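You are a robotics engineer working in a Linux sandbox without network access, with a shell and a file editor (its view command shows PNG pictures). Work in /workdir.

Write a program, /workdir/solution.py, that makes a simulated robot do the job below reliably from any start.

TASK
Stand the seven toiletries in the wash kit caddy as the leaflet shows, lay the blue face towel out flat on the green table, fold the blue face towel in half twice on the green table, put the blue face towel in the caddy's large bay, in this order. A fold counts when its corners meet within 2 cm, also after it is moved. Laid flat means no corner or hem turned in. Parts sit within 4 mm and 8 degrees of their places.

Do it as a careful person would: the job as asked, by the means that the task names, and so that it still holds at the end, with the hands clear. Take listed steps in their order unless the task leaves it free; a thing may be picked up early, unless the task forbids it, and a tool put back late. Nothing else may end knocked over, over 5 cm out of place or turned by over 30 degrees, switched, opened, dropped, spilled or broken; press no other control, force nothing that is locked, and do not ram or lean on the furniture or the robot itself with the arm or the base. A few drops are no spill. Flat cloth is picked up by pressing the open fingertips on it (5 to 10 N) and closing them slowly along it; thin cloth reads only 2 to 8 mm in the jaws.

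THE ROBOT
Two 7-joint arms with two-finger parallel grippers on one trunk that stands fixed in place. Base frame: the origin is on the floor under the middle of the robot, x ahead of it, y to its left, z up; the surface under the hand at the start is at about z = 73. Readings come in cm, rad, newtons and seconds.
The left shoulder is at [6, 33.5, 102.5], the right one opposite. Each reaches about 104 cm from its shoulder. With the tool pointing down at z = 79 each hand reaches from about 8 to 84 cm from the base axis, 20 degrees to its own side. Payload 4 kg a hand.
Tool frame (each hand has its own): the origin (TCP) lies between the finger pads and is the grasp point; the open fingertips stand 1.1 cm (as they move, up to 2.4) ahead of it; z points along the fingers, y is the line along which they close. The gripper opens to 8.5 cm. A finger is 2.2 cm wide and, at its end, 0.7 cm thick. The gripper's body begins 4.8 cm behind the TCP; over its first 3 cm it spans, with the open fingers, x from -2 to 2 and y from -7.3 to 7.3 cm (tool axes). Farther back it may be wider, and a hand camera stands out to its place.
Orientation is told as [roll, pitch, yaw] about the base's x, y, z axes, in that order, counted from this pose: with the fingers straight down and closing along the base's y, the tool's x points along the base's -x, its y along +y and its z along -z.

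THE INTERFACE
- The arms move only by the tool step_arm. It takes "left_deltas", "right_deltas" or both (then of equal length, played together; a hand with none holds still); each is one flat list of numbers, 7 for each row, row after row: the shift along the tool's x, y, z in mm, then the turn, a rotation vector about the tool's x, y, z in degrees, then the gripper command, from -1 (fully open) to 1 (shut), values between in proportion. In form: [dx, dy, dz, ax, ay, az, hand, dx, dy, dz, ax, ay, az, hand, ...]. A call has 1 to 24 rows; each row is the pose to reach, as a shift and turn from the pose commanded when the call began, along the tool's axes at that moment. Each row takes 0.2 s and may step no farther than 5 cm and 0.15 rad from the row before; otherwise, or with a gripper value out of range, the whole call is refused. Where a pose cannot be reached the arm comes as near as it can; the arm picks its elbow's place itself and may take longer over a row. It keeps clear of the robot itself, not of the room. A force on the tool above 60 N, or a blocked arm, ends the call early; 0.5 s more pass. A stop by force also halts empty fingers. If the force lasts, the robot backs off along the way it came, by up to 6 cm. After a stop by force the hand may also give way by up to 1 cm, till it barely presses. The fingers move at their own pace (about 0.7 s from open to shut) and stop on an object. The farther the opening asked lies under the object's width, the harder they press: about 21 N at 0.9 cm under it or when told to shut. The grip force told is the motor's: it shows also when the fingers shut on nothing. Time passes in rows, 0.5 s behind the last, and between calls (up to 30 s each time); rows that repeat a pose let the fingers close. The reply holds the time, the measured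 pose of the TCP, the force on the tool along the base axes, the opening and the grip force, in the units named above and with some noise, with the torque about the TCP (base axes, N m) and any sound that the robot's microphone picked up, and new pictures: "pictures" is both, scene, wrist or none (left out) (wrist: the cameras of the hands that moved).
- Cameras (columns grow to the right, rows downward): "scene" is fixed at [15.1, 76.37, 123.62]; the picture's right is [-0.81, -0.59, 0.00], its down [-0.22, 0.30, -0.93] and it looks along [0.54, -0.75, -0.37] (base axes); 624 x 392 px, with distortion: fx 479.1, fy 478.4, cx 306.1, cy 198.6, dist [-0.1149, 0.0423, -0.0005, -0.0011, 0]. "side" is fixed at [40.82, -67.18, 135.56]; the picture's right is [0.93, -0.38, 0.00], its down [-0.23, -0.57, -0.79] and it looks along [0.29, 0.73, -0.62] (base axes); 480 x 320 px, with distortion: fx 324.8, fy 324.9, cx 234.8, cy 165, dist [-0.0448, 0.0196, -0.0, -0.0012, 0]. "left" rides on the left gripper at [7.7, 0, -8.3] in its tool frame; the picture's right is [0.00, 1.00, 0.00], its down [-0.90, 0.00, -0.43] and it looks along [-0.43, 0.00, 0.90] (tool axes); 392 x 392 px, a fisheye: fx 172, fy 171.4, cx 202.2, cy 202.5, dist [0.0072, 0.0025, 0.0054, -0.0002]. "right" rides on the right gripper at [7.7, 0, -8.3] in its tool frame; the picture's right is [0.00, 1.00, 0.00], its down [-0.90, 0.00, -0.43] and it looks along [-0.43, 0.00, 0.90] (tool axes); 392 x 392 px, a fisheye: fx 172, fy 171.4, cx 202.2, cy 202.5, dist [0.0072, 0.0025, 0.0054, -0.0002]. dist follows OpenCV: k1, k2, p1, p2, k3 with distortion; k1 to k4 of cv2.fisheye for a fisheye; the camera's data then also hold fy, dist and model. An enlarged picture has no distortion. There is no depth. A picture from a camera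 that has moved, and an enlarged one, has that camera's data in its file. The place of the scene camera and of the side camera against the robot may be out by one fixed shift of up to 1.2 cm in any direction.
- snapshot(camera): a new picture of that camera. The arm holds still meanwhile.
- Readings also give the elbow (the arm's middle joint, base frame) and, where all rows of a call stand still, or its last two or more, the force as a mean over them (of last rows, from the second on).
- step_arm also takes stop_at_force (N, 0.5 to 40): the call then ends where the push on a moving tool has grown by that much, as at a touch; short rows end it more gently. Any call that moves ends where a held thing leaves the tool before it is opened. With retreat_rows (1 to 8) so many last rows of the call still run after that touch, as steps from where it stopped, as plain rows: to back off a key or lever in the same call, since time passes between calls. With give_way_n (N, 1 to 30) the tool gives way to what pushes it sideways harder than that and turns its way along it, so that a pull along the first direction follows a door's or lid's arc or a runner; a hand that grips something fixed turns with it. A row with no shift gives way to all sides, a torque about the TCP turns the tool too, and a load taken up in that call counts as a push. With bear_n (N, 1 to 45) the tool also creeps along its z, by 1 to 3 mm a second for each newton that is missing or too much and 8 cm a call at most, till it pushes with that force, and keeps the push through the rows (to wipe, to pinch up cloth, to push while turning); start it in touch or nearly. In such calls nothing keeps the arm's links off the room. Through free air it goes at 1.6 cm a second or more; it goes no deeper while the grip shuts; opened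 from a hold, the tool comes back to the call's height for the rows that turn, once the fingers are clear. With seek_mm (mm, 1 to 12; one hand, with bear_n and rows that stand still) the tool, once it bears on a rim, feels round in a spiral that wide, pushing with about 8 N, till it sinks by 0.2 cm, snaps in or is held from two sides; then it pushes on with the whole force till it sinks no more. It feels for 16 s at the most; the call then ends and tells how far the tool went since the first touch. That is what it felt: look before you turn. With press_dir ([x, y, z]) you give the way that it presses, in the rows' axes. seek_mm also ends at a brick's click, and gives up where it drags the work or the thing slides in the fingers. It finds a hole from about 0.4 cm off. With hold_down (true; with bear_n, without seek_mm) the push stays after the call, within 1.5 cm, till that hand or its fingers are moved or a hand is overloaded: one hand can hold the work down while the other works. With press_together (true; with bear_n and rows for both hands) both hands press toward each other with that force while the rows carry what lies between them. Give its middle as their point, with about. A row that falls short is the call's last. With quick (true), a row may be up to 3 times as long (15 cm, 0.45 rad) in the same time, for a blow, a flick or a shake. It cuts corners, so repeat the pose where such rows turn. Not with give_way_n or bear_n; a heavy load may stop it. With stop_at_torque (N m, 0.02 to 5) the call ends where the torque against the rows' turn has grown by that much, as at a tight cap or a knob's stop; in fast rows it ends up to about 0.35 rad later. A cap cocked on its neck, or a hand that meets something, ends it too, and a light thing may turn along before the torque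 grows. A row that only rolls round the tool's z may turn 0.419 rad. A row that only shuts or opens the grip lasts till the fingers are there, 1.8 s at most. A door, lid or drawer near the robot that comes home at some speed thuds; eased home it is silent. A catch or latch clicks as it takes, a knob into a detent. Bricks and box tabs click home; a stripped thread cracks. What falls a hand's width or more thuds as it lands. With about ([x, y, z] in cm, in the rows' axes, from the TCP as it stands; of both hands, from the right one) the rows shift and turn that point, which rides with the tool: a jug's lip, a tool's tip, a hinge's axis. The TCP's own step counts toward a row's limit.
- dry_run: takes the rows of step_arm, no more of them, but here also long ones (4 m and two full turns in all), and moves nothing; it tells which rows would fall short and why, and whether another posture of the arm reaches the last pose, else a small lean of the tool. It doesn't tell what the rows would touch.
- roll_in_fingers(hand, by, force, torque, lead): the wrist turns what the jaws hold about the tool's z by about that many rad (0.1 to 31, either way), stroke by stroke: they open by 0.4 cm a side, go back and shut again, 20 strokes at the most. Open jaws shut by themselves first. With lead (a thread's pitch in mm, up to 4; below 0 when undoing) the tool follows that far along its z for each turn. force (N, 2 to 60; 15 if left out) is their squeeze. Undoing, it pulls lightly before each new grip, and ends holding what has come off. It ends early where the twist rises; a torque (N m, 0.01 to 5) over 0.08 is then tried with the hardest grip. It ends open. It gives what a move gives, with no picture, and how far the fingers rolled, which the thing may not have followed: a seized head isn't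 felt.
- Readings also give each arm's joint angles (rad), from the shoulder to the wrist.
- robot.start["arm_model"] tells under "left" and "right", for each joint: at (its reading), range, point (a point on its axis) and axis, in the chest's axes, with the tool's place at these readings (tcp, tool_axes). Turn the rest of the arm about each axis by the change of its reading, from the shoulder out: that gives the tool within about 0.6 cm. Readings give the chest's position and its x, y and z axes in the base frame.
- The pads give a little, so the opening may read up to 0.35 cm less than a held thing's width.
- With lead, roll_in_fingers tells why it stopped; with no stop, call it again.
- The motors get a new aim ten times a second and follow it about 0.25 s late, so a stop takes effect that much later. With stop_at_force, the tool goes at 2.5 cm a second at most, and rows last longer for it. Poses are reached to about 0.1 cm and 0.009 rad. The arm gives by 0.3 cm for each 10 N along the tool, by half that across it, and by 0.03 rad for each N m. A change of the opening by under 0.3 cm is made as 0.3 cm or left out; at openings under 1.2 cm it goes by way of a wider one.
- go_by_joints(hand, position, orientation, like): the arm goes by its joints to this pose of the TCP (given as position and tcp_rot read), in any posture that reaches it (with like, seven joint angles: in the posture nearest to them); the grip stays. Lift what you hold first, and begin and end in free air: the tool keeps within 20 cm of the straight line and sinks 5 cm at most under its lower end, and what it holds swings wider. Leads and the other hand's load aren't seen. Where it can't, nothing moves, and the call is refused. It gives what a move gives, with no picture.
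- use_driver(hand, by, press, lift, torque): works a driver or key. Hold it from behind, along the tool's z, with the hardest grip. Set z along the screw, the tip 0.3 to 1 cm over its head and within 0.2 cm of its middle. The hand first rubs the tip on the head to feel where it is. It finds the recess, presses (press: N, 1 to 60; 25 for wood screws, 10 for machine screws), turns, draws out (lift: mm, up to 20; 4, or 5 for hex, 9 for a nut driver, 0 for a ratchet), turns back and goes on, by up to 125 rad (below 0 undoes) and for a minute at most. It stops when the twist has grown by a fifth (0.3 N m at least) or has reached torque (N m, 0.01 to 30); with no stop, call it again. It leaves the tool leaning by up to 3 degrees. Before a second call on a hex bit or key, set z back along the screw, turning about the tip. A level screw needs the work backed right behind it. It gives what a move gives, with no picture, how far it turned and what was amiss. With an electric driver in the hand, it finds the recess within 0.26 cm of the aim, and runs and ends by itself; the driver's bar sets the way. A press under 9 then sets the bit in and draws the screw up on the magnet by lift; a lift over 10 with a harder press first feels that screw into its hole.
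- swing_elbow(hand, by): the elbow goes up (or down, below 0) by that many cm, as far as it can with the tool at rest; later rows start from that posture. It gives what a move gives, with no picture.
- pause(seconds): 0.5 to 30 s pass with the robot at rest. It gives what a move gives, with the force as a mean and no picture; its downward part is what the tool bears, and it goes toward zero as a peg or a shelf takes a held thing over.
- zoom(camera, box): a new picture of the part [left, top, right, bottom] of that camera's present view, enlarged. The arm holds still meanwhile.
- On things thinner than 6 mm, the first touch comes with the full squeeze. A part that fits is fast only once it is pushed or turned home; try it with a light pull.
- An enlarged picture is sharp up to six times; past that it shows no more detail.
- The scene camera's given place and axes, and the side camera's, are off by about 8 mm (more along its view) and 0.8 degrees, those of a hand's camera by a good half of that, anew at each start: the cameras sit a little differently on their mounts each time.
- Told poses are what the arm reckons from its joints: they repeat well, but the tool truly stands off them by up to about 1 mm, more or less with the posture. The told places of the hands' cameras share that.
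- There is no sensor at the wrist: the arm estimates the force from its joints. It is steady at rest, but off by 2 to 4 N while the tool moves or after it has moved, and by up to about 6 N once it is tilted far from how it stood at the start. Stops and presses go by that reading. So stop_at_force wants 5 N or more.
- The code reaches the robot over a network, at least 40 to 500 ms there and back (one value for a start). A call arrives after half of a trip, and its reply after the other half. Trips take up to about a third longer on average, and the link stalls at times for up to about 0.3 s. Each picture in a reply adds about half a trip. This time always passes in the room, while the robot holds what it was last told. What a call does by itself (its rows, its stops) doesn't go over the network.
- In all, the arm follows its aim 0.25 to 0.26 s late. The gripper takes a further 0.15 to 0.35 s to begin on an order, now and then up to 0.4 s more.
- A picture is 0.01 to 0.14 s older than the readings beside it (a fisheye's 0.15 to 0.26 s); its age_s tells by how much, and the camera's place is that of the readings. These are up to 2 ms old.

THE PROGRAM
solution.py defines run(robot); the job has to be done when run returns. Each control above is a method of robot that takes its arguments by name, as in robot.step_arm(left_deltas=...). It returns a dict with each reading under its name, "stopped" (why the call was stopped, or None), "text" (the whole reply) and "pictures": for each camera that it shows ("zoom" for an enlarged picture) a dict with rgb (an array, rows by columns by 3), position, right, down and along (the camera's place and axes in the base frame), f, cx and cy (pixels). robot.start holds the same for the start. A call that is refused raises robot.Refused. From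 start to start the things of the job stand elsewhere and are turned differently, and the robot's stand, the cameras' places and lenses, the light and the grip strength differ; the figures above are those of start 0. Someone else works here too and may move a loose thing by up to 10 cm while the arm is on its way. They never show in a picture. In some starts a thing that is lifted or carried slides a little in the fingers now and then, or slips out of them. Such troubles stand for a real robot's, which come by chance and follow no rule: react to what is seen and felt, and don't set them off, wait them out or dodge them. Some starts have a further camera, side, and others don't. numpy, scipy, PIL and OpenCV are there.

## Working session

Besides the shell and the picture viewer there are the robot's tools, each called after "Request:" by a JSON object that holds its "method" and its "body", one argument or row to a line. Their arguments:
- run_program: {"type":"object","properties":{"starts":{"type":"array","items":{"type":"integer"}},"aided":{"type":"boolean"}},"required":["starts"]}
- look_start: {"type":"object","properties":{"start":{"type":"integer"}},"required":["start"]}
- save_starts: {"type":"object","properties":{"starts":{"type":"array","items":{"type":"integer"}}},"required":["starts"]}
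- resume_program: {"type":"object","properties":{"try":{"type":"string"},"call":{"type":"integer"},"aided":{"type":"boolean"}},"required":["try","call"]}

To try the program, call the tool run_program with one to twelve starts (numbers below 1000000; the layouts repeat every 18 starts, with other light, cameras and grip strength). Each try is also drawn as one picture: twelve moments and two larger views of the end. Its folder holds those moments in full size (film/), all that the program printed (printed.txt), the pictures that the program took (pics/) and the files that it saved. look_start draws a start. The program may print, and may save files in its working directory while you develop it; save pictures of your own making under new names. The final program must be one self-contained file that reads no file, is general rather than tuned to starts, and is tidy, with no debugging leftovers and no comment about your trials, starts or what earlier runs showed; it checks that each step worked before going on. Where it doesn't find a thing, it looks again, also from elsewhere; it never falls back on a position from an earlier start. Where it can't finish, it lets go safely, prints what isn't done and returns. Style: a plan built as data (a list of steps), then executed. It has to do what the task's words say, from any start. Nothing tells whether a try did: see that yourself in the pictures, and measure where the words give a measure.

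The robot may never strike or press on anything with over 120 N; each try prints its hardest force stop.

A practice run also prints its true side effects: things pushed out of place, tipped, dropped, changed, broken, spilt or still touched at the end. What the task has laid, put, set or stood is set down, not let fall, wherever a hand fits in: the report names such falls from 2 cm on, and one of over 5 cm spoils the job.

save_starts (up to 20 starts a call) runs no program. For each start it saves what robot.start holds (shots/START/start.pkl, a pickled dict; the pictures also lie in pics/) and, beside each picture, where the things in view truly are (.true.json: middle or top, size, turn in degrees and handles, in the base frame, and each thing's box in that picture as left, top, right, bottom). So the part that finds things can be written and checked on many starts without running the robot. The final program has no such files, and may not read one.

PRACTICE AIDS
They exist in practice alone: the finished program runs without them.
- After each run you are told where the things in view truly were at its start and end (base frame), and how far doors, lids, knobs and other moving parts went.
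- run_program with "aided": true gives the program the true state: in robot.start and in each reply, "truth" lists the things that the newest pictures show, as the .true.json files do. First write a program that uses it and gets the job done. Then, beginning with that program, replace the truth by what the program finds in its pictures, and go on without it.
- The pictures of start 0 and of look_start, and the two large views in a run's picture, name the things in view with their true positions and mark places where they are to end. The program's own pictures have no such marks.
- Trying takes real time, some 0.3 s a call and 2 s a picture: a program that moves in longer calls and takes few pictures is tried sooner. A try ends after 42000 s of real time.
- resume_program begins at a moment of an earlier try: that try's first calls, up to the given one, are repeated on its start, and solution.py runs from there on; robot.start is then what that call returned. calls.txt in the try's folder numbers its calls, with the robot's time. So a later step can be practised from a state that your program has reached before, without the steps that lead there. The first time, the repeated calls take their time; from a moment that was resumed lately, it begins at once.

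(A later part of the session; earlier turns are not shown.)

```bash
cd /workdir && cat dev/p4_*.py
```

```text
# ---------------------------------------------------------------- looking round

PARKED = make_pose((35.0, 52.0), 103.0, 0.9)


class Job:
    """The robot and what it knows of the things."""

    def __init__(self, robot):
        self.body = Body(robot)
        self.left, self.right = (self.body.arms[hand] for hand in HANDS)
        self.toiletries = leaflet()
        self.caddy = Caddy(self.toiletries)
        self.palettes = {hand: Palette() for hand in HANDS}
        self.hold = self.towel = self.table_top = None
        self.tries, self.last_way = Counter(), 1.0

    def rise(self, hand, z):
        arm = self.body.arms[hand]
        if arm.pose[2] < z - 0.5:
            self.body.move({hand: arm.in_reach(make_pose(arm.pose, z, arm.pose[5]))}, within=2.0)

    def go(self, hand, pose, near=None, opening=None):
        """Takes an empty hand to a pose high over the table."""
        arm = self.body.arms[hand]
        pose = arm.in_reach(arm.unwound(pose, near))
        self.rise(hand, min(pose[2], TABLE + 20))
        if abs(pose[5] - arm.pose[5]) > 1.7 or arm.is_twisted():
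            self.rise(hand, TABLE + 22)
            self.body.swing(hand, arm.in_reach(make_pose(pose, max(pose[2], TABLE + 22), pose[5])))
        self.body.move({hand: pose}, opening)

    def park(self, hand):
        arm = self.body.arms[hand]
        self.rise(hand, PARKED[2] - 6)
        self.body.swing(hand, arm.unwound(PARKED * [1, arm.side, 1, 1, 1, arm.side], near=0.0))

    def others(self, thing=None):
        return [other.hull() for other in self.toiletries if other is not thing and other.foot is not None]

    def view_from(self, place, yaw, points, hand="right"):
        self.go(hand, self.body.camera_over(hand, place, yaw))
        return self.body.look(hand, points)


def fit_mount(caddy, views):
    """Fits the caddy's place and the camera's true mount together: those nine numbers, and how well they fit."""
    def scene(numbers):
        return [(View(view.picture, numbers[3:]), caddy.laid(caddy.edges(), numbers[:3])) for view in views]

    guess, spread = np.r_[caddy.place, np.zeros(6)], np.array([9, 9, 1, 0.5, 0.5, 0.5, 0.01, 0.01, 0.01])
    shifts, rough = lattice((0.12, 0.12, 0.0), (24, 24, 0)), []
    for view, edges in scene(guess):
        placings = edges[:, 0] + shifts[:, None]
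        rough.append(view.project(placings[sharpness(view, edges, placings).argmax()]))

    def misses(numbers):
        pixels = np.array([view.project(edges[:, 0]) for view, edges in scene(numbers)])
        return np.r_[(pixels - rough).mean(1).ravel(), (numbers - guess) / spread * [1, 1, 50, *np.ones(6)]]

    start = least_squares(misses, guess, loss="soft_l1", f_scale=3.0).x
    return fit_outlines(scene, start, (0.8, 0.6, 0.4, 0.25, 0.15), spread)


def calibrate(job, hand, eyes):
    """Measures a hand's camera, its mount and its colours, on the caddy; tells whether that worked."""
    caddy = job.caddy
    deck = caddy.laid(caddy.edges())[:, 0]
    views = [job.view_from(deck.mean(0) + offset, yaw, np.vstack([deck + 2 * UP, deck - 2 * UP]), hand)
             for offset, yaw in eyes]
    numbers, share = fit_mount(caddy, views)
    log('calib',hand,numbers[:6],np.degrees(numbers[6:]),share)  #DBG
    if share < 0.75:
        return False
    if hand == "right":
        caddy.set_at(numbers[:3])
    job.body.camera_error[hand] = numbers[3:]
    chart = Chart(caddy.place[:2] - 25, caddy.place[:2] + 25, 0.5)
    colours, seen = chart.paint(views[0], TABLE)
    beside = seen & caddy.covers(chart.xy, 6.0) & ~caddy.covers(chart.xy, 2.5)
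    greenish = beside & (colours[..., 1] > 1.1 * colours[..., 0]) & (colours[..., 1] > 0.95 * colours[..., 2])
    job.palettes[hand] = Palette(np.median(colours[greenish], 0))
    return True


def caddy_sightings(job):
    """Looks for the caddy from one place after another, and notes its rough place each time it shows."""
    for place in ((50, -22, 116), (44, -42, 114), (48, 4, 114), (36, -16, 118)):
        view = job.view_from(place, -1.0, block([place[0] + 8, place[1], TABLE], [28, 28, 0]))
        found, score = spot_caddy(job.caddy, view)
        log('spot',found,score)  #DBG
        if score > 0.25:
            job.caddy.set_at(found)
            job.caddy.known = False
            yield found


def find_caddy(job):
    """Finds the caddy with the right hand's camera."""
    job.park("left")
    eyes = [((-7, 16, 40), -1.2), ((-7, -14, 40), -1.2), ((0, 0, 21), -1.2), ((0, 0, 30), -2.8), ((0, 0, 21), -4.4)]
    if not any(calibrate(job, "right", eyes) for _ in caddy_sightings(job)):
        raise Trouble("the caddy was not found")


def match_cameras(job):
    """Brings the left hand's camera into line with the right one."""
    job.park("right")
    matched = calibrate(job, "left", [((0, 20, 36), 3.1), ((0, 8, 32), 4.2), ((0, 12, 22), 3.1), ((0, 6, 28), 1.9)])
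    job.park("left")
    if not matched:
        refind_caddy(job)
        raise Trouble("the left hand's camera did not see the caddy in its place")


def edges_shown(job, view, edges):
    """Those of the caddy's edges that nothing hides in a view of the right hand."""
    arm, points = job.right, job.caddy.laid(edges)[:, 0]
    gripper = [block([0, 0, -low - 2], [front, half, 2]) @ arm.axes.T + arm.pose[:3]
               for _, front, half, low in gripper_parts(arm.opening)[:3]]
    return edges[view.shows(view.project(points), 8) & ~view.hides(job.others() + gripper, points)]


def follow_caddy(job, view):
    """Refits the caddy in a close view; tells whether nothing speaks against its place."""
    caddy, edges = job.caddy, edges_shown(job, view, job.caddy.edges())
    if len(edges) < 30:
        return True
    place, share = fit_outlines(lambda p: [(view, caddy.laid(edges, p))], caddy.place, (0.3, 0.15), (0.1, 0.1, 0.002))
    log('caddy',place-caddy.place,round(share,2),len(edges))  #DBG
    if share > 0.45:
        caddy.set_at(place)
    return share > 0.35


def refit_caddy(job, view):
    """Fits the caddy near its noted place in a view that shows all of it; tells whether it is there."""
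    caddy = job.caddy
    edges = edges_shown(job, view, np.vstack([caddy.edges(), rectangle(np.zeros(3), CADDY_SIZE, 24, 1.0)]))
    if len(edges) < 30:
        return False
    places = caddy.place + lattice((0.2, 0.2, 0.015), (12, 12, 6))
    scores = sharpness(view, caddy.laid(edges), np.array([caddy.laid(edges, place)[:, 0] for place in places]))
    place, share = fit_outlines(lambda p: [(view, caddy.laid(edges, p))], places[scores.argmax()], (0.4, 0.25, 0.15))
    log('refit',place-caddy.place,round(share,2),len(edges))  #DBG
    if share > 0.55:
        caddy.set_at(place)
    return share > 0.55


def refind_caddy(job):
    """Measures the caddy anew, and searches for it if it has been moved."""
    def lies_there():
        return refit_caddy(job, job.view_from(job.caddy.at((-4.0, 0.0), RIM + 32), -1.57,
                                              block(job.caddy.at((0.0, 0.0)), [17, 14, 0])))

    job.caddy.known = lies_there() or any(lies_there() for _ in caddy_sightings(job))
    if not job.caddy.known:
        raise Trouble("the caddy was not found")


def survey(job, shift):
    """Views of the table round the caddy from three places."""
    views = []
    for offset in ((-14, -14), (-19, 4), (-17, 24)):
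        place = job.caddy.place[:2] + offset + shift
        place[0] = np.clip(place[0], 36, 54)
        views.append(job.view_from([*place, TABLE + 41], -1.57, block([place[0] + 4, place[1], RIM], [27, 23, 0])))
    return views


def find_toiletries(job, shift):
    """Notes for each toiletry that is not stowed where it is likely to stand, and where its colour shows."""
    views, caddy, palette = survey(job, shift), job.caddy, job.palettes["right"]
    chart = Chart(caddy.place[:2] - [46, 34], caddy.place[:2] + [15, 54], 0.25)
    on_table = chart.blurred(colour_scores("table", views, chart, palette), 3.0) > 0.08
    beside_caddy = on_table & ~caddy.covers(chart.xy, 0.5)
    free = beside_caddy.copy()
    for thing in sorted(job.toiletries, key=lambda thing: thing.colour == "white"):
        if thing.stowed:
            continue
        peaks = list(chart.peaks(standing_scores(thing, views, chart, palette) * free, 3, 4.5))
        log('peaks',thing.name,np.array([[*p,s] for p,s in peaks]).ravel())  #DBG
        thing.likely = [xy for xy, score in peaks if score > max(0.05, 0.3 * peaks[0][1])]
        if thing.foot is not None:
            near = np.linalg.norm(chart.xy - thing.foot[:2], axis=2) < 25
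            near &= beside_caddy | caddy.covers(chart.xy, 0.5) & (thing.colour != "white")
            scores = colour_scores(thing.colour, views, chart, palette) * near
            thing.patches = [xy for xy, score in chart.peaks(scores, 2, 7.0) if score > 0.2]
            if thing.colour == "white":
                thing.patches += [caddy.at(spot)[:2] for spot in (BAY_MIDDLE, (-9.0, -4.0), (-9.0, 4.0))]
        if thing.likely:
            thing.stand(thing.likely[0])
            free &= np.linalg.norm(chart.xy - thing.likely[0], axis=2) > 2.4


def look_down_on(job, thing, xy, z):
    """Measures a standing thing from straight above; tells whether it is there."""
    eye = [*xy, max(z + thing.height + 17, TABLE + 26)]
    view = job.view_from(eye, job.right.pose[5], block([*xy, z + thing.height], [4.5, 4.5, 0.5]))
    found = fit_standing(thing, view, job.palettes["right"], xy, z)
    neighbours = [other.foot[:2] for other in job.toiletries if other.stowed and other is not thing]
    if found is None or any(np.linalg.norm(found[:2] - foot) < 2.0 for foot in neighbours):
        return False
    thing.stand(found[:2], found[2], z)
    return True


def views_round(job, xy, half):
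    """Views of a place from above and from three sides."""
    return [job.view_from(np.append(xy, TABLE) + eye, -np.pi / 2, block([*xy, RIM + 1], [half, half, 2]))
            for eye in ((0, 0, 30), (0, -14, 26), (-14, 0, 26), (0, 9, 28))]


def stands_near(job, thing, xy):
    at_home = np.linalg.norm(job.caddy.own(xy) - thing.socket) < 0.8
    return any(look_down_on(job, thing, xy, level) for level in sorted(job.caddy.levels(xy), reverse=not at_home))


def note_fallen(job, thing, views, middle, axes):
    """Notes a fitted pose: quite flat if it is nearly so, and with a box's dark band at its foot."""
    thing.set_middle(middle, axes)
    side, level = thing.level_side(), job.caddy.levels(middle[:2])[0]
    if abs(axes[2, 2]) < 0.15 and thing.hull()[:, 2].min() < level + 0.6:
        thing.set_middle(np.append(middle[:2], level + thing.size[1 - side] / 2),
                         lying_axes(angle_of(axes[:, 2]), side))
    if not thing.round:
        merits = {}
        for _ in range(2):
            thing.set_middle(thing.middle(), thing.axes * [1, -1, -1])
            merits[sum(band_at_foot(thing, view) for view in views)] = thing.axes
        log('way round',np.array(list(merits)))  #DBG
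        thing.set_middle(thing.middle(), merits[max(merits)])
    lying_log(thing)  #DBG
    return thing.has_fallen()


def look_for_coloured(job, thing, xy):
    """Searches round a place for a coloured thing in any pose; tells whether it is there."""
    palette = job.palettes["right"]
    for _ in range(2):
        views, chart, before = views_round(job, xy, 9.5), Chart(xy - 13, xy + 13, 0.25), xy
        xy, score = next(chart.peaks(colour_scores(thing.colour, views, chart, palette), 1, 1.0))
        log('colour peak',xy,score)  #DBG
        if score < 0.15 or np.linalg.norm(xy - before) < 4.5:
            break
    found = fit_fallen(thing, views, palette, xy) if score > 0.15 else None
    if found is None:
        return score > 0.06 and stands_near(job, thing, xy)
    middle, axes = found
    return abs(axes[2, 2]) > 0.8 and stands_near(job, thing, middle[:2]) or note_fallen(job, thing, views, middle, axes)


def look_for_white(job, thing, xy):
    """Searches round a place for a white box that stands, lies or leans; tells whether it is there."""
    caddy, palette = job.caddy, job.palettes["right"]
    if stands_near(job, thing, xy):
        return True
    views = views_round(job, xy, 11.0)
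    for z in (FLOOR, RIM) if caddy.covers(xy, 5.0) else (TABLE,):
        found = fit_standing(thing, views[0], palette, xy, z, search=5.0)
        if found is not None and stands_near(job, thing, found[:2]):
            return True
    for search in (7, 4):
        for view in views:
            view.mute(caddy.creases() + job.others(thing))
        found = fit_pale(thing, views, xy, search)
        if found is None:
            return False
        if np.linalg.norm(found[0][:2] - xy) < 2.5:
            return note_fallen(job, thing, views, *found)
        xy = found[0][:2]
        views = views_round(job, xy, 9.0)
    return False


def locate(job, thing):
    """Measures where the thing stands or lies, first where it is thought to be."""
    look_round = look_for_white if thing.colour == "white" else look_for_coloured
    for shift in (None, (0, 0), (7, 9), (-6, -9)):
        if shift is not None:
            find_toiletries(job, shift)
        for places, look in ((thing.likely, partial(look_down_on, z=TABLE)), (thing.patches, look_round)):
            while places:
                if look(job, thing, places.pop(0)):
                    thing.likely, thing.patches = [], [thing.middle()[:2]]
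                    return
    raise Trouble(f"the {thing.name} was not found")


# ---------------------------------------------------------------- holding a toiletry

def gripper_parts(opening):
    """Fingers, knuckles, body, camera and wrist: from and to along the tool's x, half width, lowest point."""
    return [(-1.1, 1.1, opening / 2 + 1.3, -2.4), (-1.7, 1.7, opening / 2 + 3.3, 1.7),
            (-2.0, 2.0, max(7.0, opening / 2 + 4.0), 3.5), (2.0, 10.5, 3.0, 6.5), (-4.5, 4.5, 4.5, 10.0)]


def room_for(poses, parts, bodies):
    """The least gap between the parts, at any of the poses or above them, and the bodies."""
    points, gap = np.vstack([np.zeros((1, 3)), *bodies]), 9.0
    for pose in poses:
        x, y, z = ((points - pose[:3]) @ axes_of(pose)).T
        for back, front, half, low in parts:
            beyond = np.maximum([np.maximum(back - x, x - front), np.abs(y) - half, low + z], 0)
            gap = min(gap, np.sqrt((beyond ** 2).sum(0).min()))
    return gap


def settle(job, pose, within):
    """Nudges the right hand till a point 5 cm beyond its fingers is at its place."""
    arm = job.right
    for _ in range(4):
        miss = arm.pose[:3] + 5 * arm.axes[:, 2] - pose[:3] - 5 * axes_of(pose)[:, 2]
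        if np.linalg.norm(miss[:2]) < within and job.body.miss("right", pose) < 0.25:
            break
        job.body.follow({"right": pose}, rows=2)


def take(job, thing, pose, width):
    """Lowers the open fingers round a thing and shuts them just enough to hold it."""
    body, arm = job.body, job.right
    body.follow({"right": pose}, step=0.5, stop_at_force=10)
< truncated lines 326-460 >
...ambda via: np.linalg.norm(via - here) + np.linalg.norm(via - goal[:2]))
        nearest = np.minimum(np.minimum(here, goal[:2]) - [0.1, 2.0], [max(goal[0] - 9.0, 35.0), np.inf])
        detours = [via for via in detours if (via > nearest).all() and via[0] < max(here[0], goal[0]) + 4]
        for z in np.maximum(least, TABLE + np.array([0.0, 8.6, 10.2, 12.0])):
            start, end = at_height(self.arm.pose, max(z, low)), at_height(goal, z)
            need = 0.8 * min(1.2, room_for([start, end], parts, others))
            for via in detours[:36]:
                middle = np.append(via, (start + end)[2:] / 2)
                way = [*np.linspace(start, middle, 16), *np.linspace(middle, end, 16)]
                if all(room_for([pose], parts, others) > need for pose in way):
                    log('carry',z,via)  #DBG
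                    return self.move([start, middle, end])
        raise Trouble(f"there is no way for the {self.thing.name}")

    def release(self):
        body, arm = self.job.body, self.arm
        body.grip(["right"], self.width + 0.7, rows=2)
        self.job.hold = None
        body.move({"right": arm.in_reach(raised(arm.pose, 6.5), level=True)}, step=1.5)

    def set_down(self):
        """Lowers the thing onto what is under it, and lets go."""
        self.lower(self.job.caddy.levels(self.thing.middle())[-1] - 0.1, 0.3, 9)
        self.release()

    def put_aside(self):
        """Sets the thing down in the large bay, or where it was taken, and lets go in any case."""
        caddy, pose = self.job.caddy, self.arm.pose
        with suppress(Trouble):
            self.carry(np.r_[caddy.at(SPARE_SPOT)[:2], pose[2:]] if caddy.known else self.taken_at, RIM + 4.5)
        try:
            self.set_down()
        except Trouble:
            self.release()


# ---------------------------------------------------------------- setting a fallen toiletry upright

SPARE_SPOT = (2.5, 0.0)
LOW_LEAN = 0.96


def grip_across(job, thing, shift=np.zeros(3)):
    """The grip from above on a fallen thing that has the most room: that room, and its pose."""
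    arm, width, heights = job.right, thing.lying_width(), thing.hull()[:, 2]
    yaw = angle_of(thing.axes[:, thing.level_side()]) - np.pi / 2
    bodies, grips = job.others(thing) + [job.caddy.hull()], []
    for offset, half_turns, lean in itertools.product(np.linspace(-0.3, 0.3, 7) * thing.height, (0, 1), (0, -0.4, 0.4)):
        spot = thing.middle() + shift + min(offset, thing.height / 2 - 2.4 * thing.round) * thing.axes[:, 2]
        tips = make_pose(spot, max(heights.min() + 0.3, spot[2] - 1.6, heights.max() - 5.5), yaw + np.pi * half_turns,
                         lean_toward(heading(yaw), lean))
        tips[3:5] = arm.in_reach(raised(tips, 2.4), level=True)[3:5]
        pose = arm.unwound(tips_at(raised(tips, 1.1 * np.linalg.norm(tips[3:5])), width), -np.pi / 2, slack=0.0)
        room = room_for([pose], gripper_parts(width + 0.6), bodies) if tips[2] < spot[2] - 0.6 else 0.0
        awkward = (0.04 * abs(offset) + 0.3 * abs(lean) + 0.01 * abs(arm.last_joint(pose)) + abs(arm.stretch(pose))
                   + 0.3 * thing.blocked_at(pose[5]))
        grips.append((min(room, 0.6) - awkward + (room > 0.1), room, pose))
    return max(grips, key=lambda grip: grip[0])[1:]


def pushes_along(job, thing, way, distance):
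    """Pushes with the shut fingers, low down or just over the caddy's rim: the merit, start and end of each."""
    arm, hull, bodies = job.right, thing.hull(), job.others(thing) + [job.caddy.hull()]
    behind = thing.middle() + way * (((hull - thing.middle()) @ way).min() - 1.9)
    low, high = hull[:, 2].min(), hull[:, 2].max()
    for turn, z, lean in itertools.product(np.arange(12) * np.pi / 6, (low + 0.6, RIM + 0.12), (0.0, -0.25, 0.3)):
        tips = make_pose(behind, z, angle_of(way) + turn, lean_toward(way[:2], lean))
        tips = arm.unwound(tips, -np.pi / 2, slack=0.0)
        tips[3:5] = arm.in_reach(tips_at(shifted(tips, way * distance / 2)))[3:5]
        start = tips_at(raised(tips, 1.1 * np.linalg.norm(tips[3:5])))
        end = shifted(start, (distance + 0.9) * way)
        room = room_for(np.linspace(start, end, 4), gripper_parts(0.0), bodies)
        if room > 0.1 and low < tips_of(start)[2] - 0.3 * abs(lean) < high - 0.25:
            awkward = 0.1 * (z - low + abs(np.sin(2 * turn))) + 0.5 * abs(lean) + abs(arm.stretch(end))
            yield min(room, 0.5) - awkward, start, end


def push_clear(job, thing):
    """Pushes a fallen thing a little way, along or across itself, to where there is more room to take it."""
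    body, along, options = job.body, unit(thing.axes[:, 2] * [1, 1, 0]), []
    obstacles = np.vstack(job.others(thing) + [job.caddy.hull() - 0.9 * UP]) - thing.middle()
    for way, distance in itertools.product((np.cross(UP, along), np.cross(along, UP), along, -along), (2, 4, 7)):
        passed = (obstacles - np.outer(np.arange(0.5, distance + 0.6, 0.5), way)[:, None]) @ thing.axes
        if not (np.abs(passed) < thing.size / 2 - 0.3).all(-1).any():
            gain = (min(grip_across(job, thing, distance * way)[0], 0.8) - 0.04 * distance
                    + 0.1 * min(np.linalg.norm(passed[-1], axis=1).min(), 5.0))
            options += [(gain + merit, start, end) for merit, start, end in pushes_along(job, thing, way, distance)]
    if not options:
        raise Trouble(f"there is no room to take the {thing.name}")
    _, start, end = max(options, key=lambda option: option[0])
    log('push',start,end)  #DBG
    job.go("right", raised(start, 13.0), start[5], 0.0)
    body.move({"right": raised(start, 4.0)}, step=2.0, within=2.0)
    body.follow({"right": start}, step=0.5, stop_at_force=10)
    body.follow({"right": raised(end, job.right.pose[2] - start[2])}, step=0.5, stop_at_force=12)
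    body.move({"right": job.right.in_reach(raised(job.right.pose, 11.0))}, step=1.5, within=2.0)
    body.grip(["right"], 4.0)


def low_grips(job, thing, foot, axes):
    """A slanted grip near the top of a thing that lies in the bay, and the pose that then stands it there.

    Returns the room for both, and the two poses.
    """
    arm, along, width = job.right, axes[:, 2], thing.lying_width()
    grip = make_pose(foot + (thing.height - 2.0) * along, FLOOR + 2.7, angle_of(along), lean_toward(-along, LOW_LEAN))
    grip = arm.unwound(grip, -np.pi / 2, slack=0.0)
    stand = make_pose(grip[:3] - 2.0 * along, FLOOR + thing.height - 2.0,
                      grip[5] + np.pi * np.sign(arm.side * arm.last_joint(grip)),
                      lean_toward(-along, np.pi / 2 - LOW_LEAN))
    room = room_for([grip, stand], gripper_parts(width + 1.2), job.others(thing) + [job.caddy.hull()])
    return room - abs(arm.stretch(grip)) - abs(arm.stretch(raised(stand, 4.0))), grip, stand


def lay_in_bay(job, hold):
    """Lays a held thing flat in the large bay, turned so that the slanted grip has room."""
    caddy, arm, thing, options = job.caddy, job.right, hold.thing, []
    along, yaw_now = thing.axes[:, 2], arm.pose[5]
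    flat = turned(unit(np.cross(UP, along)) * np.clip(np.arcsin(along[2]), -0.8, 0.8)) @ thing.axes
    for spot, yaw in itertools.product(lattice((2.0, 1.5), (2, 1)) + BAY_MIDDLE, (1.6, 1.85, 2.1, 2.35)):
        for turn in caddy.place[2] + np.array([yaw, -yaw]) - angle_of(along):
            axes = turned([0.0, 0.0, turn]) @ flat
            foot = caddy.at(spot, FLOOR + thing.size[1 - thing.level_side()] / 2) - axes[:, 2] * thing.height / 2
            goal = arm.unwound(hold.pose_to(foot, axes, yaw_now + turn), slack=0.0)
            room = min(low_grips(job, thing, foot, axes)[0],
                       room_for([goal], gripper_parts(hold.width + 1.0), job.others(thing) + [caddy.hull()]))
            stretch = abs(arm.stretch(raised(goal, 9.0))) + abs(arm.stretch(goal))
            options.append((min(room, 1.5) - stretch - 0.1 * abs(goal[5] - yaw_now), goal))
    log('lay',max(options, key=lambda option: option[0]))  #DBG
    hold.carry(max(options, key=lambda option: option[0])[1], RIM + 1.5)
    hold.set_down()


def stand_in_bay(job, hold):
    """Stands a held thing, which was only leaning, on its foot in the large bay."""
    def merit(goal):
        room = room_for([goal], gripper_parts(hold.width + 1.0), job.others(hold.thing))
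        return min(room, 1.5) - abs(arm.stretch(raised(goal, 6.0))) - 0.1 * abs(goal[5] - arm.pose[5])

    arm, spot = job.right, job.caddy.at(SPARE_SPOT, FLOOR)
    goals = [arm.unwound(hold.pose_for(spot, yaw), slack=0.0) for yaw in np.arange(0, 2 * np.pi, 0.4)]
    hold.carry(max(goals, key=merit), RIM + 1.5)
    hold.set_down()


def move_to_bay(job, thing):
    """Takes a fallen thing from above and sets it down in the large bay."""
    room, pose = grip_across(job, thing)
    log('across',room,pose)  #DBG
    if room < 0.1:
        return push_clear(job, thing)
    width = thing.lying_width()
    job.go("right", raised(pose, 12.0), pose[5], width + min(0.6 + room, 2.0))
    job.body.move({"right": raised(pose, 6.0)}, step=2.0)
    hold = take(job, thing, pose, width)
    (stand_in_bay if thing.axes[2, 2] > 0.72 else lay_in_bay)(job, hold)


def set_upright(job, thing):
    """One step toward standing a fallen thing up: out of a tight spot, into the bay, or onto its foot."""
    room, grip, stand = low_grips(job, thing, thing.foot, thing.axes)
    log('low',room,grip,stand)  #DBG
    if room < 0.05 or abs(thing.axes[2, 2]) > 0.01 or not job.caddy.in_bay(thing.hull(), 0.3).all():
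        return move_to_bay(job, thing)
    width = thing.lying_width()
    job.go("right", make_pose(grip, TABLE + 22, grip[5]), grip[5], width + 1.4)
    job.body.move({"right": [raised(grip, 15.0), raised(grip, 4.0)]}, step=2.0)
    hold = take(job, thing, grip, width)
    stand = raised(hold.pose_for(np.append(stand[:2], FLOOR), stand[5]), 3.5)
    hold.move([raised(grip, stand[2] - grip[2]), stand])
    hold.set_down()


# ---------------------------------------------------------------- standing the toiletries in the caddy

def plan_grip(job, thing):
    """The grip with the most room at both ends: its pose, the width held, and the yaw at the socket."""
    arm, caddy, others = job.right, job.caddy, job.others(thing)
    own_yaw = angle_of(thing.axes[:, 0])
    if thing.round:
        ways = [(yaw, thing.size[0], -1.5 * np.pi, 0.0) for yaw in np.arange(-np.pi, np.pi, 0.13)]
    else:
        ways = [(own_yaw + np.pi * k + turn, thing.size[side], end, 0.35 * side)
                for k in (0, 1) for side, turn, end in ((0, np.pi / 2, 0.0), (1, 0.0, -1.5 * np.pi))]
    grips = []
    for yaw, width, end_yaw, cost in ways:
        end_yaw += caddy.place[2]
        for depth in (2.7, 2.0) if thing.round else (2.7, 1.7, 0.7, -0.2):
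            pose = arm.unwound(make_pose(thing.foot, thing.foot[2] + thing.height - depth, yaw), end_yaw, slack=0.0)
            pose = arm.in_reach(pose, level=True)
            lean = turned([0, 0, end_yaw - pose[5]])[:2, :2] @ pose[3:5]
            end = make_pose(caddy.at(thing.socket), FLOOR + thing.height - depth, end_yaw, lean)
            room = min(room_for([pose], gripper_parts(width + 1.0), others + [caddy.hull() - 0.15 * UP]),
                       1.5 * room_for([end], gripper_parts(width + 0.7), others))
            in_sight = room_for([pose], [(2.0, 6.0, 0.5, -1.0)], others) > 0.5
            merit = (min(room, 0.9) + 0.1 * min(room, 2) + 0.1 * depth + 0.15 * in_sight - cost
                     - 0.07 * abs(pose[5] - end_yaw) - 2 * np.linalg.norm(lean) - 0.5 * thing.blocked_at(yaw))
            if room > 0.1 and arm.stretch(pose) == 0:
                grips.append((merit, pose, width, end_yaw))
    if not grips:
        raise Trouble(f"there is no room to take the {thing.name}")
    log('grip',thing.name,max(grips, key=lambda grip: grip[0]))  #DBG
    return max(grips, key=lambda grip: grip[0])[1:]


def pick(job, thing):
    """Grips a standing toiletry; returns the hold and the yaw for its socket."""
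    body, arm = job.body, job.right
    pose, width, end_yaw = plan_grip(job, thing)
    if abs(pose[5] - arm.pose[5]) > 0.7:
        job.go("right", body.camera_over("right", [*thing.foot[:2], body.camera("right").place[2]], pose[5]), pose[5])
        if not look_down_on(job, thing, thing.foot[:2], thing.foot[2]):
            raise Trouble(f"the {thing.name} has moved")
        pose, width, end_yaw = plan_grip(job, thing)
    hover = raised(pose, thing.foot[2] + thing.height + 3.2 - pose[2])
    body.move({"right": [arm.in_reach(raised(hover, 4.0)), arm.in_reach(hover)]}, width + 1.0)
    view = body.look("right", block(thing.foot + UP * (thing.height - 1), [3.2, 3.2, 2.0]))
    if not still_stands(thing, view, job.palettes["right"]):
        raise Trouble(f"the {thing.name} has moved")
    hold = take(job, thing, pose, width)
    hold.study()
    return hold, end_yaw


def insert(job, hold, yaw):
    """Brings the held thing over its socket, with two looks at both, and slides it in."""
    thing, caddy = hold.thing, job.caddy

    def over_socket(gap):
        return hold.pose_for(caddy.at(thing.socket, RIM + gap), yaw)

    hold.carry(over_socket(0.0))
    for gap in (3.0, 0.7):
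        job.body.follow({"right": over_socket(gap)}, step=0.5, stop_at_force=12)
        if hold.carry_along() > RIM + gap + 0.6:
            raise Trouble(f"the {thing.name} met something above its socket")
        settle(job, over_socket(gap), 0.1)
        view = hold.picture(block(caddy.at(thing.socket), [5.5, 5.5, 0]))
        hold.carry_along()
        hold.check(view)
        if not follow_caddy(job, view):
            caddy.known = False
            raise Trouble("the caddy has moved")
    settle(job, over_socket(0.3), 0.03)
    if hold.lower(RIM - 0.7, 0.15, 7) > RIM - 0.4:
        log('SEEK',thing.foot-caddy.at(thing.socket),job.right.force)  #DBG
        job.body.follow({"right": job.right.pose}, rows=4, bear_n=10, seek_mm=4)
    log('entered',hold.carry_along()-RIM,job.right.force)  #DBG
    if hold.lower(FLOOR - 1.5, 0.2, 9) > FLOOR + 0.9:
        caddy.known = False
        raise Trouble(f"the {thing.name} did not go into its socket")
    hold.release()


def in_socket(job, thing):
    return np.linalg.norm(thing.foot - job.caddy.at(thing.socket, FLOOR)) < 0.4 and not thing.has_fallen()


def stand_in_caddy(thing, job):
    if thing.stowed:
        return None
    if not job.caddy.known:
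        refind_caddy(job)
    for _ in range(6):
        locate(job, thing)
        if not thing.has_fallen():
            return None if in_socket(job, thing) else insert(job, *pick(job, thing))
        set_upright(job, thing)
    raise Trouble(f"the {thing.name} could not be set upright")


def is_stowed(thing, job):
    socket = job.caddy.at(thing.socket)[:2]
    thing.stowed = thing.stowed or look_down_on(job, thing, socket, FLOOR) and in_socket(job, thing)
    log('stowed',thing.name,thing.stowed)  #DBG
    return thing.stowed
```

```bash
cd /workdir && cat dev/e14.py && cat dev/pk.py && cat dev/m025.py && cat dev/m022.py && cat dev/final.sh dev/mk.sh
```

```text
_S = {347: .6, 313: .6, 317: .6, 335: .6, 322: .3, 327: .3, 301: .3, 304: .3}
_plan = make_plan
def make_plan(job):
    p = _plan(job)
    return p[:-2] + [Step('exp1', _exp1, tries=1, vital=False), p[-2], Step('exp2', _exp2, tries=1, vital=False), p[-1], Step('exp3', _exp3, tries=1, vital=False)]
def _see(job, tag, hand='right'):
    job.body.rest(); job.body.robot.snapshot(camera=hand); c = _C(); t = TRUTH['blue face towel']
    if tag[:2] == 'F1': log('SQ', tag, 'c2', c[2], 'c3', c[3], 'L', (c[0] - c[3]).round(1), 'R', (c[1] - c[2]).round(1), t['top_z'])
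    else: log('SQ', tag, c[2], *(c[[1, 0, 3]] - c[2]).round(1), 'max', round(np.linalg.norm(c[:, None, :2] - c[None, :, :2], axis=2).max(), 2), t['top_z'])
    return c
def _stroke(job, hand, xy, z, d, force=4):
    body, arm = job.body, job.body.arms[hand]; yaw = np.pi * SIDE[hand]
    p = towel_pose(job, hand, xy, z + 1.2, yaw)
    job.go(hand, raised(p, 6), yaw, 0.0); body.move({hand: p}, step=2)
    body.follow({hand: raised(p, -2.2)}, step=.3, stop_at_force=6)
    body.follow({hand: arm.pose}, rows=2, bear_n=force); z0 = tips_of(arm.pose)[2]
    body.follow({hand: shifted(arm.pose, d)}, step=.3, bear_n=force); log('SQ stroke', hand, np.round(d, 1), force, 'z', round(z0, 2), round(tips_of(arm.pose)[2], 2))
    body.move({hand: arm.in_reach(raised(arm.pose, 7))}, step=1)
def corner_views(job, c, z, eyes):
    m = c[:, :2].mean(0)
    for e in eyes: job.view_from([m[0] + e[0], m[1] + e[1], z + 19], -np.pi, block([m[0] - 3.5, m[1] + 2, z + 1.5], [6.5, 5, 1]))
def _clip(d, most=2.6): return d * min(1, most / np.linalg.norm(d))
def _exp1(job):
    c = _see(job, f'F1 s{_S.get(_K, 1.3)}'); n = 0
    if _S.get(_K) == .3: return
    order = (('left', 0, 3, (0.2, -0.55)), ('right', 1, 2, (-0.1, -0.45)))
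    for hand, top, low, aim in order[::1 if _K % 2 else -1]:
        e = np.array(aim) - (c[top] - c[low])[:2]
        if hand == 'right': e[1] = 0
        if np.linalg.norm(e) > 0.3:
            other = 'left' if hand == 'right' else 'right'
            job.go(other, job.body.camera_over(other, [job.towel.middle[0] - 4, job.towel.middle[1] + 27 * SIDE[other], TABLE + 31], np.pi * SIDE[other]))
            d = _clip(2 * e); _stroke(job, hand, c[top, :2] + [-2.8, -2.8 * SIDE[hand]] - d / 2, TABLE + 1.4, d); c = _see(job, 'F1 after', hand); n += 1
    if n: see_towel(job, job.towel.middle)
def _exp2(job):
    c = _see(job, 'F2'); job.park('left')
    corner_views(job, c, TABLE, ((0, -16), (0, -8), (0, 0)))
    e = np.array([-0.2, -0.35]) - (c[3] - c[2])[:2]
    if np.linalg.norm(e) > 0.35:
        d = _clip(2.2 * e); _stroke(job, 'right', c[3, :2] + [-3, 3] - d / 2, TABLE + 2.5, d); c = _see(job, 'F2 after')
        corner_views(job, c, TABLE, ((0, 0), (0, -8), (0, -16))); see_towel(job, job.towel.middle)
def _exp3(job):
    c = _see(job, 'BAY'); corner_views(job, c, FLOOR, ((0, 7), (0, 0), (0, -8), (0, -16), (7, -6)))
    at = [(-3, 3), (-5, 4.5), (-2.5, 6)][_K % 3]; force = [4, 7][_K % 2]
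    for d in ((0, 2.5), (0, -2.5), (-2, 0), (2, 0)):
        d = np.array(d); _stroke(job, 'right', c[3, :2] + at - d / 2, FLOOR + 2.5, d, force); c = _see(job, f'BAY at{at}')
        corner_views(job, c, FLOOR, ((0, 0), (0, -8), (0, -16)))
import pickle,glob,cv2,numpy as np
np.set_printoptions(precision=2,suppress=True,linewidth=200)
def load(run):
    out=[]
    with open(glob.glob(f'/workdir/runs/{run}')[0]+'/pics.pkl','rb') as f:
        while True:
            try: d=pickle.load(f)
            except EOFError: break
            d['pic']['rgb']=cv2.imdecode(np.frombuffer(d['pic']['rgb'],np.uint8),1)[...,::-1].copy(); out.append(d)
    return out
def tile(ims,cols,W=None,path='/workdir/dev/a.png'):
    ims=[np.clip(i,0,255).astype(np.uint8) for i in ims]; ims=[i if i.ndim==3 else np.dstack([i]*3) for i in ims]
    if W: ims=[cv2.resize(i,(W,int(i.shape[0]*W/i.shape[1])),interpolation=cv2.INTER_AREA) for i in ims]
    H=max(i.shape[0] for i in ims); W=max(i.shape[1] for i in ims); o=np.zeros((-(-len(ims)//cols)*H,cols*W,3),np.uint8)
    for k,i in enumerate(ims): o[k//cols*H:k//cols*H+i.shape[0],k%cols*W:k%cols*W+i.shape[1]]=i
    cv2.imwrite(path,o[...,::-1])
def label(im,t):
    im=np.ascontiguousarray(np.clip(im,0,255).astype(np.uint8)); cv2.putText(im,str(t),(3,14),0,.5,(255,255,0),1); return im
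from m022 import report
D={
342:((68.3,-17,-90),[(61.5,-10.4),(61.5,-14.9),(61.4,-19.5),(61.4,-23.8),(56.1,-11.4),(56.3,-17.6),(56.1,-23.0)],(-90,-90,-90),[[79.4,-24.7,74.6],[79.0,-24.2,74.2],[78.8,-23.8,73.7],[79.3,-23.4,75.8]]),
343:((58.5,-25,-88),[(51.4,-18.6),(51.5,-23.1),(51.6,-27.6),(51.9,-32.0),(46.3,-19.8),(46.4,-26.0),(46.5,-31.3)],(92,92,-88),[[70.2,-31.9,74.9],[69.8,-32.6,74.1],[69.9,-32.0,73.7],[69.3,-31.3,75.6]]),
344:((57.4,-16,-89),[(50.5,-9.5),(50.6,-13.9),(50.6,-18.6),(50.7,-23.0),(45.3,-10.6),(45.4,-16.7),(45.4,-22.2)],(91,-89,91),[[68.2,-23.5,74.3],[67.7,-23.3,73.8],[68.2,-22.5,73.7],[68.4,-22.2,76.0]]),
345:((58.5,-29.1,-93),[(52.0,-22.0),(51.6,-26.6),(51.4,-31.0),(51.2,-35.4),(46.7,-22.8),(46.3,-28.9),(46.0,-34.3)],(87,-94,87),[[68.9,-37.1,74.8],[67.9,-37.7,74.1],[68.2,-37.0,73.7],[68.9,-36.2,75.9]]),
346:((63.4,-25.9,-93),[(56.8,-18.9),(56.6,-23.3),(56.3,-27.8),(56.0,-32.3),(51.7,-19.6),(51.1,-25.7),(51.0,-31.1)],(-93,87,-94),[[73.5,-34.7,74.3],[73.4,-34.0,73.8],[73.7,-33.3,73.7],[73.5,-33.7,75.9]]),
347:((58.3,-27,-90),[(51.4,-20.3),(51.4,-25.0),(51.5,-29.3),(51.4,-33.7),(46.2,-21.4),(46.1,-27.6),(46.2,-33.0)],(-90,-90,-90),[[69.2,-34.2,74.6],[67.4,-35.2,73.7],[68.6,-34.1,73.7],[68.0,-33.8,75.6]]),
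348:((63.3,-32,-90),[(56.5,-25.4),(56.4,-29.9),(56.4,-34.5),(56.4,-38.8),(51.1,-26.5),(51.2,-32.6),(51.1,-38.0)],(-89,-90,-90),[[74.6,-39.9,74.8],[74.3,-39.8,74.2],[74.2,-39.7,73.7],[74.3,-39.0,75.8]]),
349:((53.3,-22,-90),[(46.4,-15.3),(46.5,-19.8),(46.4,-24.3),(46.4,-28.7),(41.2,-16.4),(41.1,-22.6),(41.1,-28.0)],(90,90,90),[[64.0,-29.9,74.8],[63.6,-30.2,74.1],[63.8,-29.5,73.7],[64.4,-28.5,75.9]]),
350:((59,-26.5,-93),[(52.4,-19.4),(52.3,-24.1),(52.0,-28.5),(51.8,-32.9),(47.1,-20.3),(46.8,-26.5),(46.6,-31.9)],(87,-93,87),[[69.8,-34.1,74.7],[69.6,-34.2,73.9],[69.7,-33.2,73.7],[69.3,-33.3,75.6]]),
351:((59,-15.4,-87),[(51.7,-9.1),(51.9,-13.7),(52.1,-18.1),(52.4,-22.6),(46.6,-10.4),(46.9,-16.6),(47.3,-22.0)],(-87,-87,93),[[70.4,-22.7,74.8],[69.9,-22.8,74.2],[70.0,-22.5,73.7],[70.1,-21.4,75.8]]),
352:((53.5,-16.2,-91),[(46.8,-9.5),(46.7,-14.0),(46.7,-18.5),(46.5,-22.9),(41.5,-10.6),(41.3,-16.7),(41.3,-22.1)],(-90,89,-90),[[64.5,-23.5,74.9],[63.8,-24.2,74.1],[63.8,-23.4,73.7],[63.9,-22.9,75.5]]),
353:((61.2,-27.8,-91),[(54.4,-21.0),(54.4,-25.4),(54.3,-30.0),(54.2,-34.3),(49.3,-21.9),(49.2,-28.1),(49.0,-33.3)],(-91,-91,89),[[71.8,-35.8,74.7],[71.4,-35.7,74.1],[71.4,-35.1,73.7],[71.5,-35.1,75.7]]),
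}
report(D)
import numpy as np, itertools
S=np.array([(-6.9,6.6),(-6.9,2.1),(-6.9,-2.4),(-6.9,-6.8),(-12.1,5.6),(-12.1,-0.6),(-12.1,-6.0)])
D={
300:((70.7,-20.6,-95),[(64.5,-13.5),(64.0,-17.8),(63.7,-22.4),(63.2,-26.7),(59.2,-14.0),(58.6,-20.2),(58.1,-25.5)],(85,-95,85),[[81.4,-29.0,73.7],[81.0,-28.2,73.7],[81.4,-27.2,73.7],[81.5,-28.4,75.3]]),
301:((58.3,-17,-90),[(51.4,-10.4),(51.3,-14.9),(51.4,-19.4),(51.4,-23.9),(46.1,-11.4),(46.2,-17.7),(46.1,-23.0)],(-90,-90,90),[[68.9,-24.7,74.8],[68.6,-24.9,74.0],[68.7,-24.1,73.7],[68.1,-23.4,76.0]]),
302:((62.3,-31.4,-84),[(54.8,-25.7),(55.3,-30.1),(55.7,-34.6),(56.2,-38.8),(49.6,-27.1),(50.3,-33.3),(50.9,-38.7)],(96,-84,-84),[[73.8,-38.4,74.5],[73.3,-38.2,74.0],[73.6,-37.4,73.7],[73.5,-37.2,75.7]]),
303:((63.6,-19.8,-90),[(56.7,-13.2),(56.7,-17.7),(56.7,-22.2),(56.8,-26.8),(51.4,-14.2),(51.4,-20.5),(51.6,-25.8)],(-90,90,90),[[74.5,-27.8,74.5],[74.4,-27.1,74.1],[74.3,-26.5,73.7],[74.3,-26.5,75.9]]),
304:((63.7,-26,-89),[(56.7,-19.4),(56.8,-24.0),(56.8,-28.4),(56.8,-32.8),(51.5,-20.5),(51.7,-26.8),(51.6,-32.2)],(91,90,91),[[74.0,-34.8,74.0],[73.6,-33.9,73.8],[74.0,-32.9,73.7],[74.0,-33.7,75.8]]),
305:((63.8,-21.5,-90),[(56.9,-15.0),(57.0,-19.5),(56.9,-24.0),(57.0,-28.3),(51.6,-16.1),(51.7,-22.3),(51.8,-27.6)],(-89,-90,-89),[[74.7,-29.3,74.8],[74.4,-29.1,74.2],[74.1,-29.3,73.7],[74.2,-28.5,75.8]]),
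306:((68.3,-17,-90),[(61.4,-10.4),(61.4,-14.8),(61.4,-19.4),(61.4,-23.8),(56.2,-11.5),(56.2,-17.6),(56.2,-22.9)],(-90,-90,-90),[[80.1,-23.8,74.7],[79.9,-23.7,74.0],[79.8,-22.9,73.7],[80.1,-22.7,75.9]]),
307:((58.5,-25,-88),[(51.4,-18.6),(51.5,-23.1),(51.7,-27.6),(51.9,-32.0),(46.2,-19.8),(46.5,-26.0),(46.6,-31.4)],(92,92,-88),[[69.5,-32.5,74.5],[69.1,-31.9,74.1],[69.3,-31.2,73.7],[69.1,-31.2,75.9]]),
308:((57.4,-16,-89),[(50.5,-9.4),(50.5,-14.0),(50.6,-18.5),(50.6,-22.9),(45.2,-10.6),(45.3,-16.8),(45.4,-22.2)],(91,-89,91),[[68.9,-23.8,74.6],[68.8,-23.8,74.0],[69.0,-23.0,73.7],[69.0,-22.5,76.0]]),
309:((58.5,-29.1,-93),[(51.9,-22.1),(51.6,-26.6),(51.4,-31.1),(51.2,-35.4),(46.7,-22.7),(46.3,-29.0),(45.9,-34.3)],(87,-94,87),[[68.2,-38.5,74.3],[68.2,-37.7,74.0],[68.1,-36.7,73.7],[68.5,-37.3,75.8]]),
310:((63.5,-25.8,-93),[(56.9,-18.9),(56.8,-23.3),(56.3,-27.9),(56.2,-32.3),(51.7,-19.5),(51.3,-25.8),(51.0,-31.3)],(-93,87,-93),[[73.9,-34.5,74.5],[74.0,-34.0,74.1],[74.0,-33.3,73.7],[73.7,-33.3,75.6]]),
311:((58.3,-27,-90),[(51.4,-20.4),(51.4,-24.8),(51.4,-29.5),(51.4,-33.8),(46.2,-21.4),(46.3,-27.5),(46.1,-33.0)],(-90,-90,-90),[[69.4,-34.5,74.7],[68.6,-35.1,74.0],[69.1,-34.3,73.7],[69.3,-33.9,76.0]]),
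}
def report(D):
  for s,(c,p,y,k) in D.items():
    a=np.radians(c[2]+90); R=np.array([[np.cos(a),-np.sin(a)],[np.sin(a),np.cos(a)]])
    e=np.linalg.norm((np.array(p)-c[:2])@R-S,axis=1).max(); k=np.array(k)
    H=np.linalg.norm(k[:,None,:2]-k[None,:,:2],axis=2); T=np.linalg.norm(k[:,None]-k[None],axis=2)
    print(s,f'socket {e:.2f} yaw',max(abs((v-c[2]+90)%180-90) for v in y),f'corners plan {H.max():.2f}  3D {T.max():.2f}  3D 03,12,01,32',np.round([T[0,3],T[1,2],T[0,1],T[3,2]],1),' rel c2 y: c1,c0,c3',np.round(((k[[1,0,3],:2]-k[2,:2])@R).T,1).tolist())
if __name__=='__main__': report(D)
#!/bin/bash
cd /workdir; cat dev/p[1-6]_*.py | grep -v '#DBG$' > solution.py; python3 -m py_compile solution.py; python3 dev/lint.py solution.py -u; wc -l solution.py; date
#!/bin/bash
cd /workdir; cat "$@" > solution.py; python3 -m py_compile solution.py; date
```

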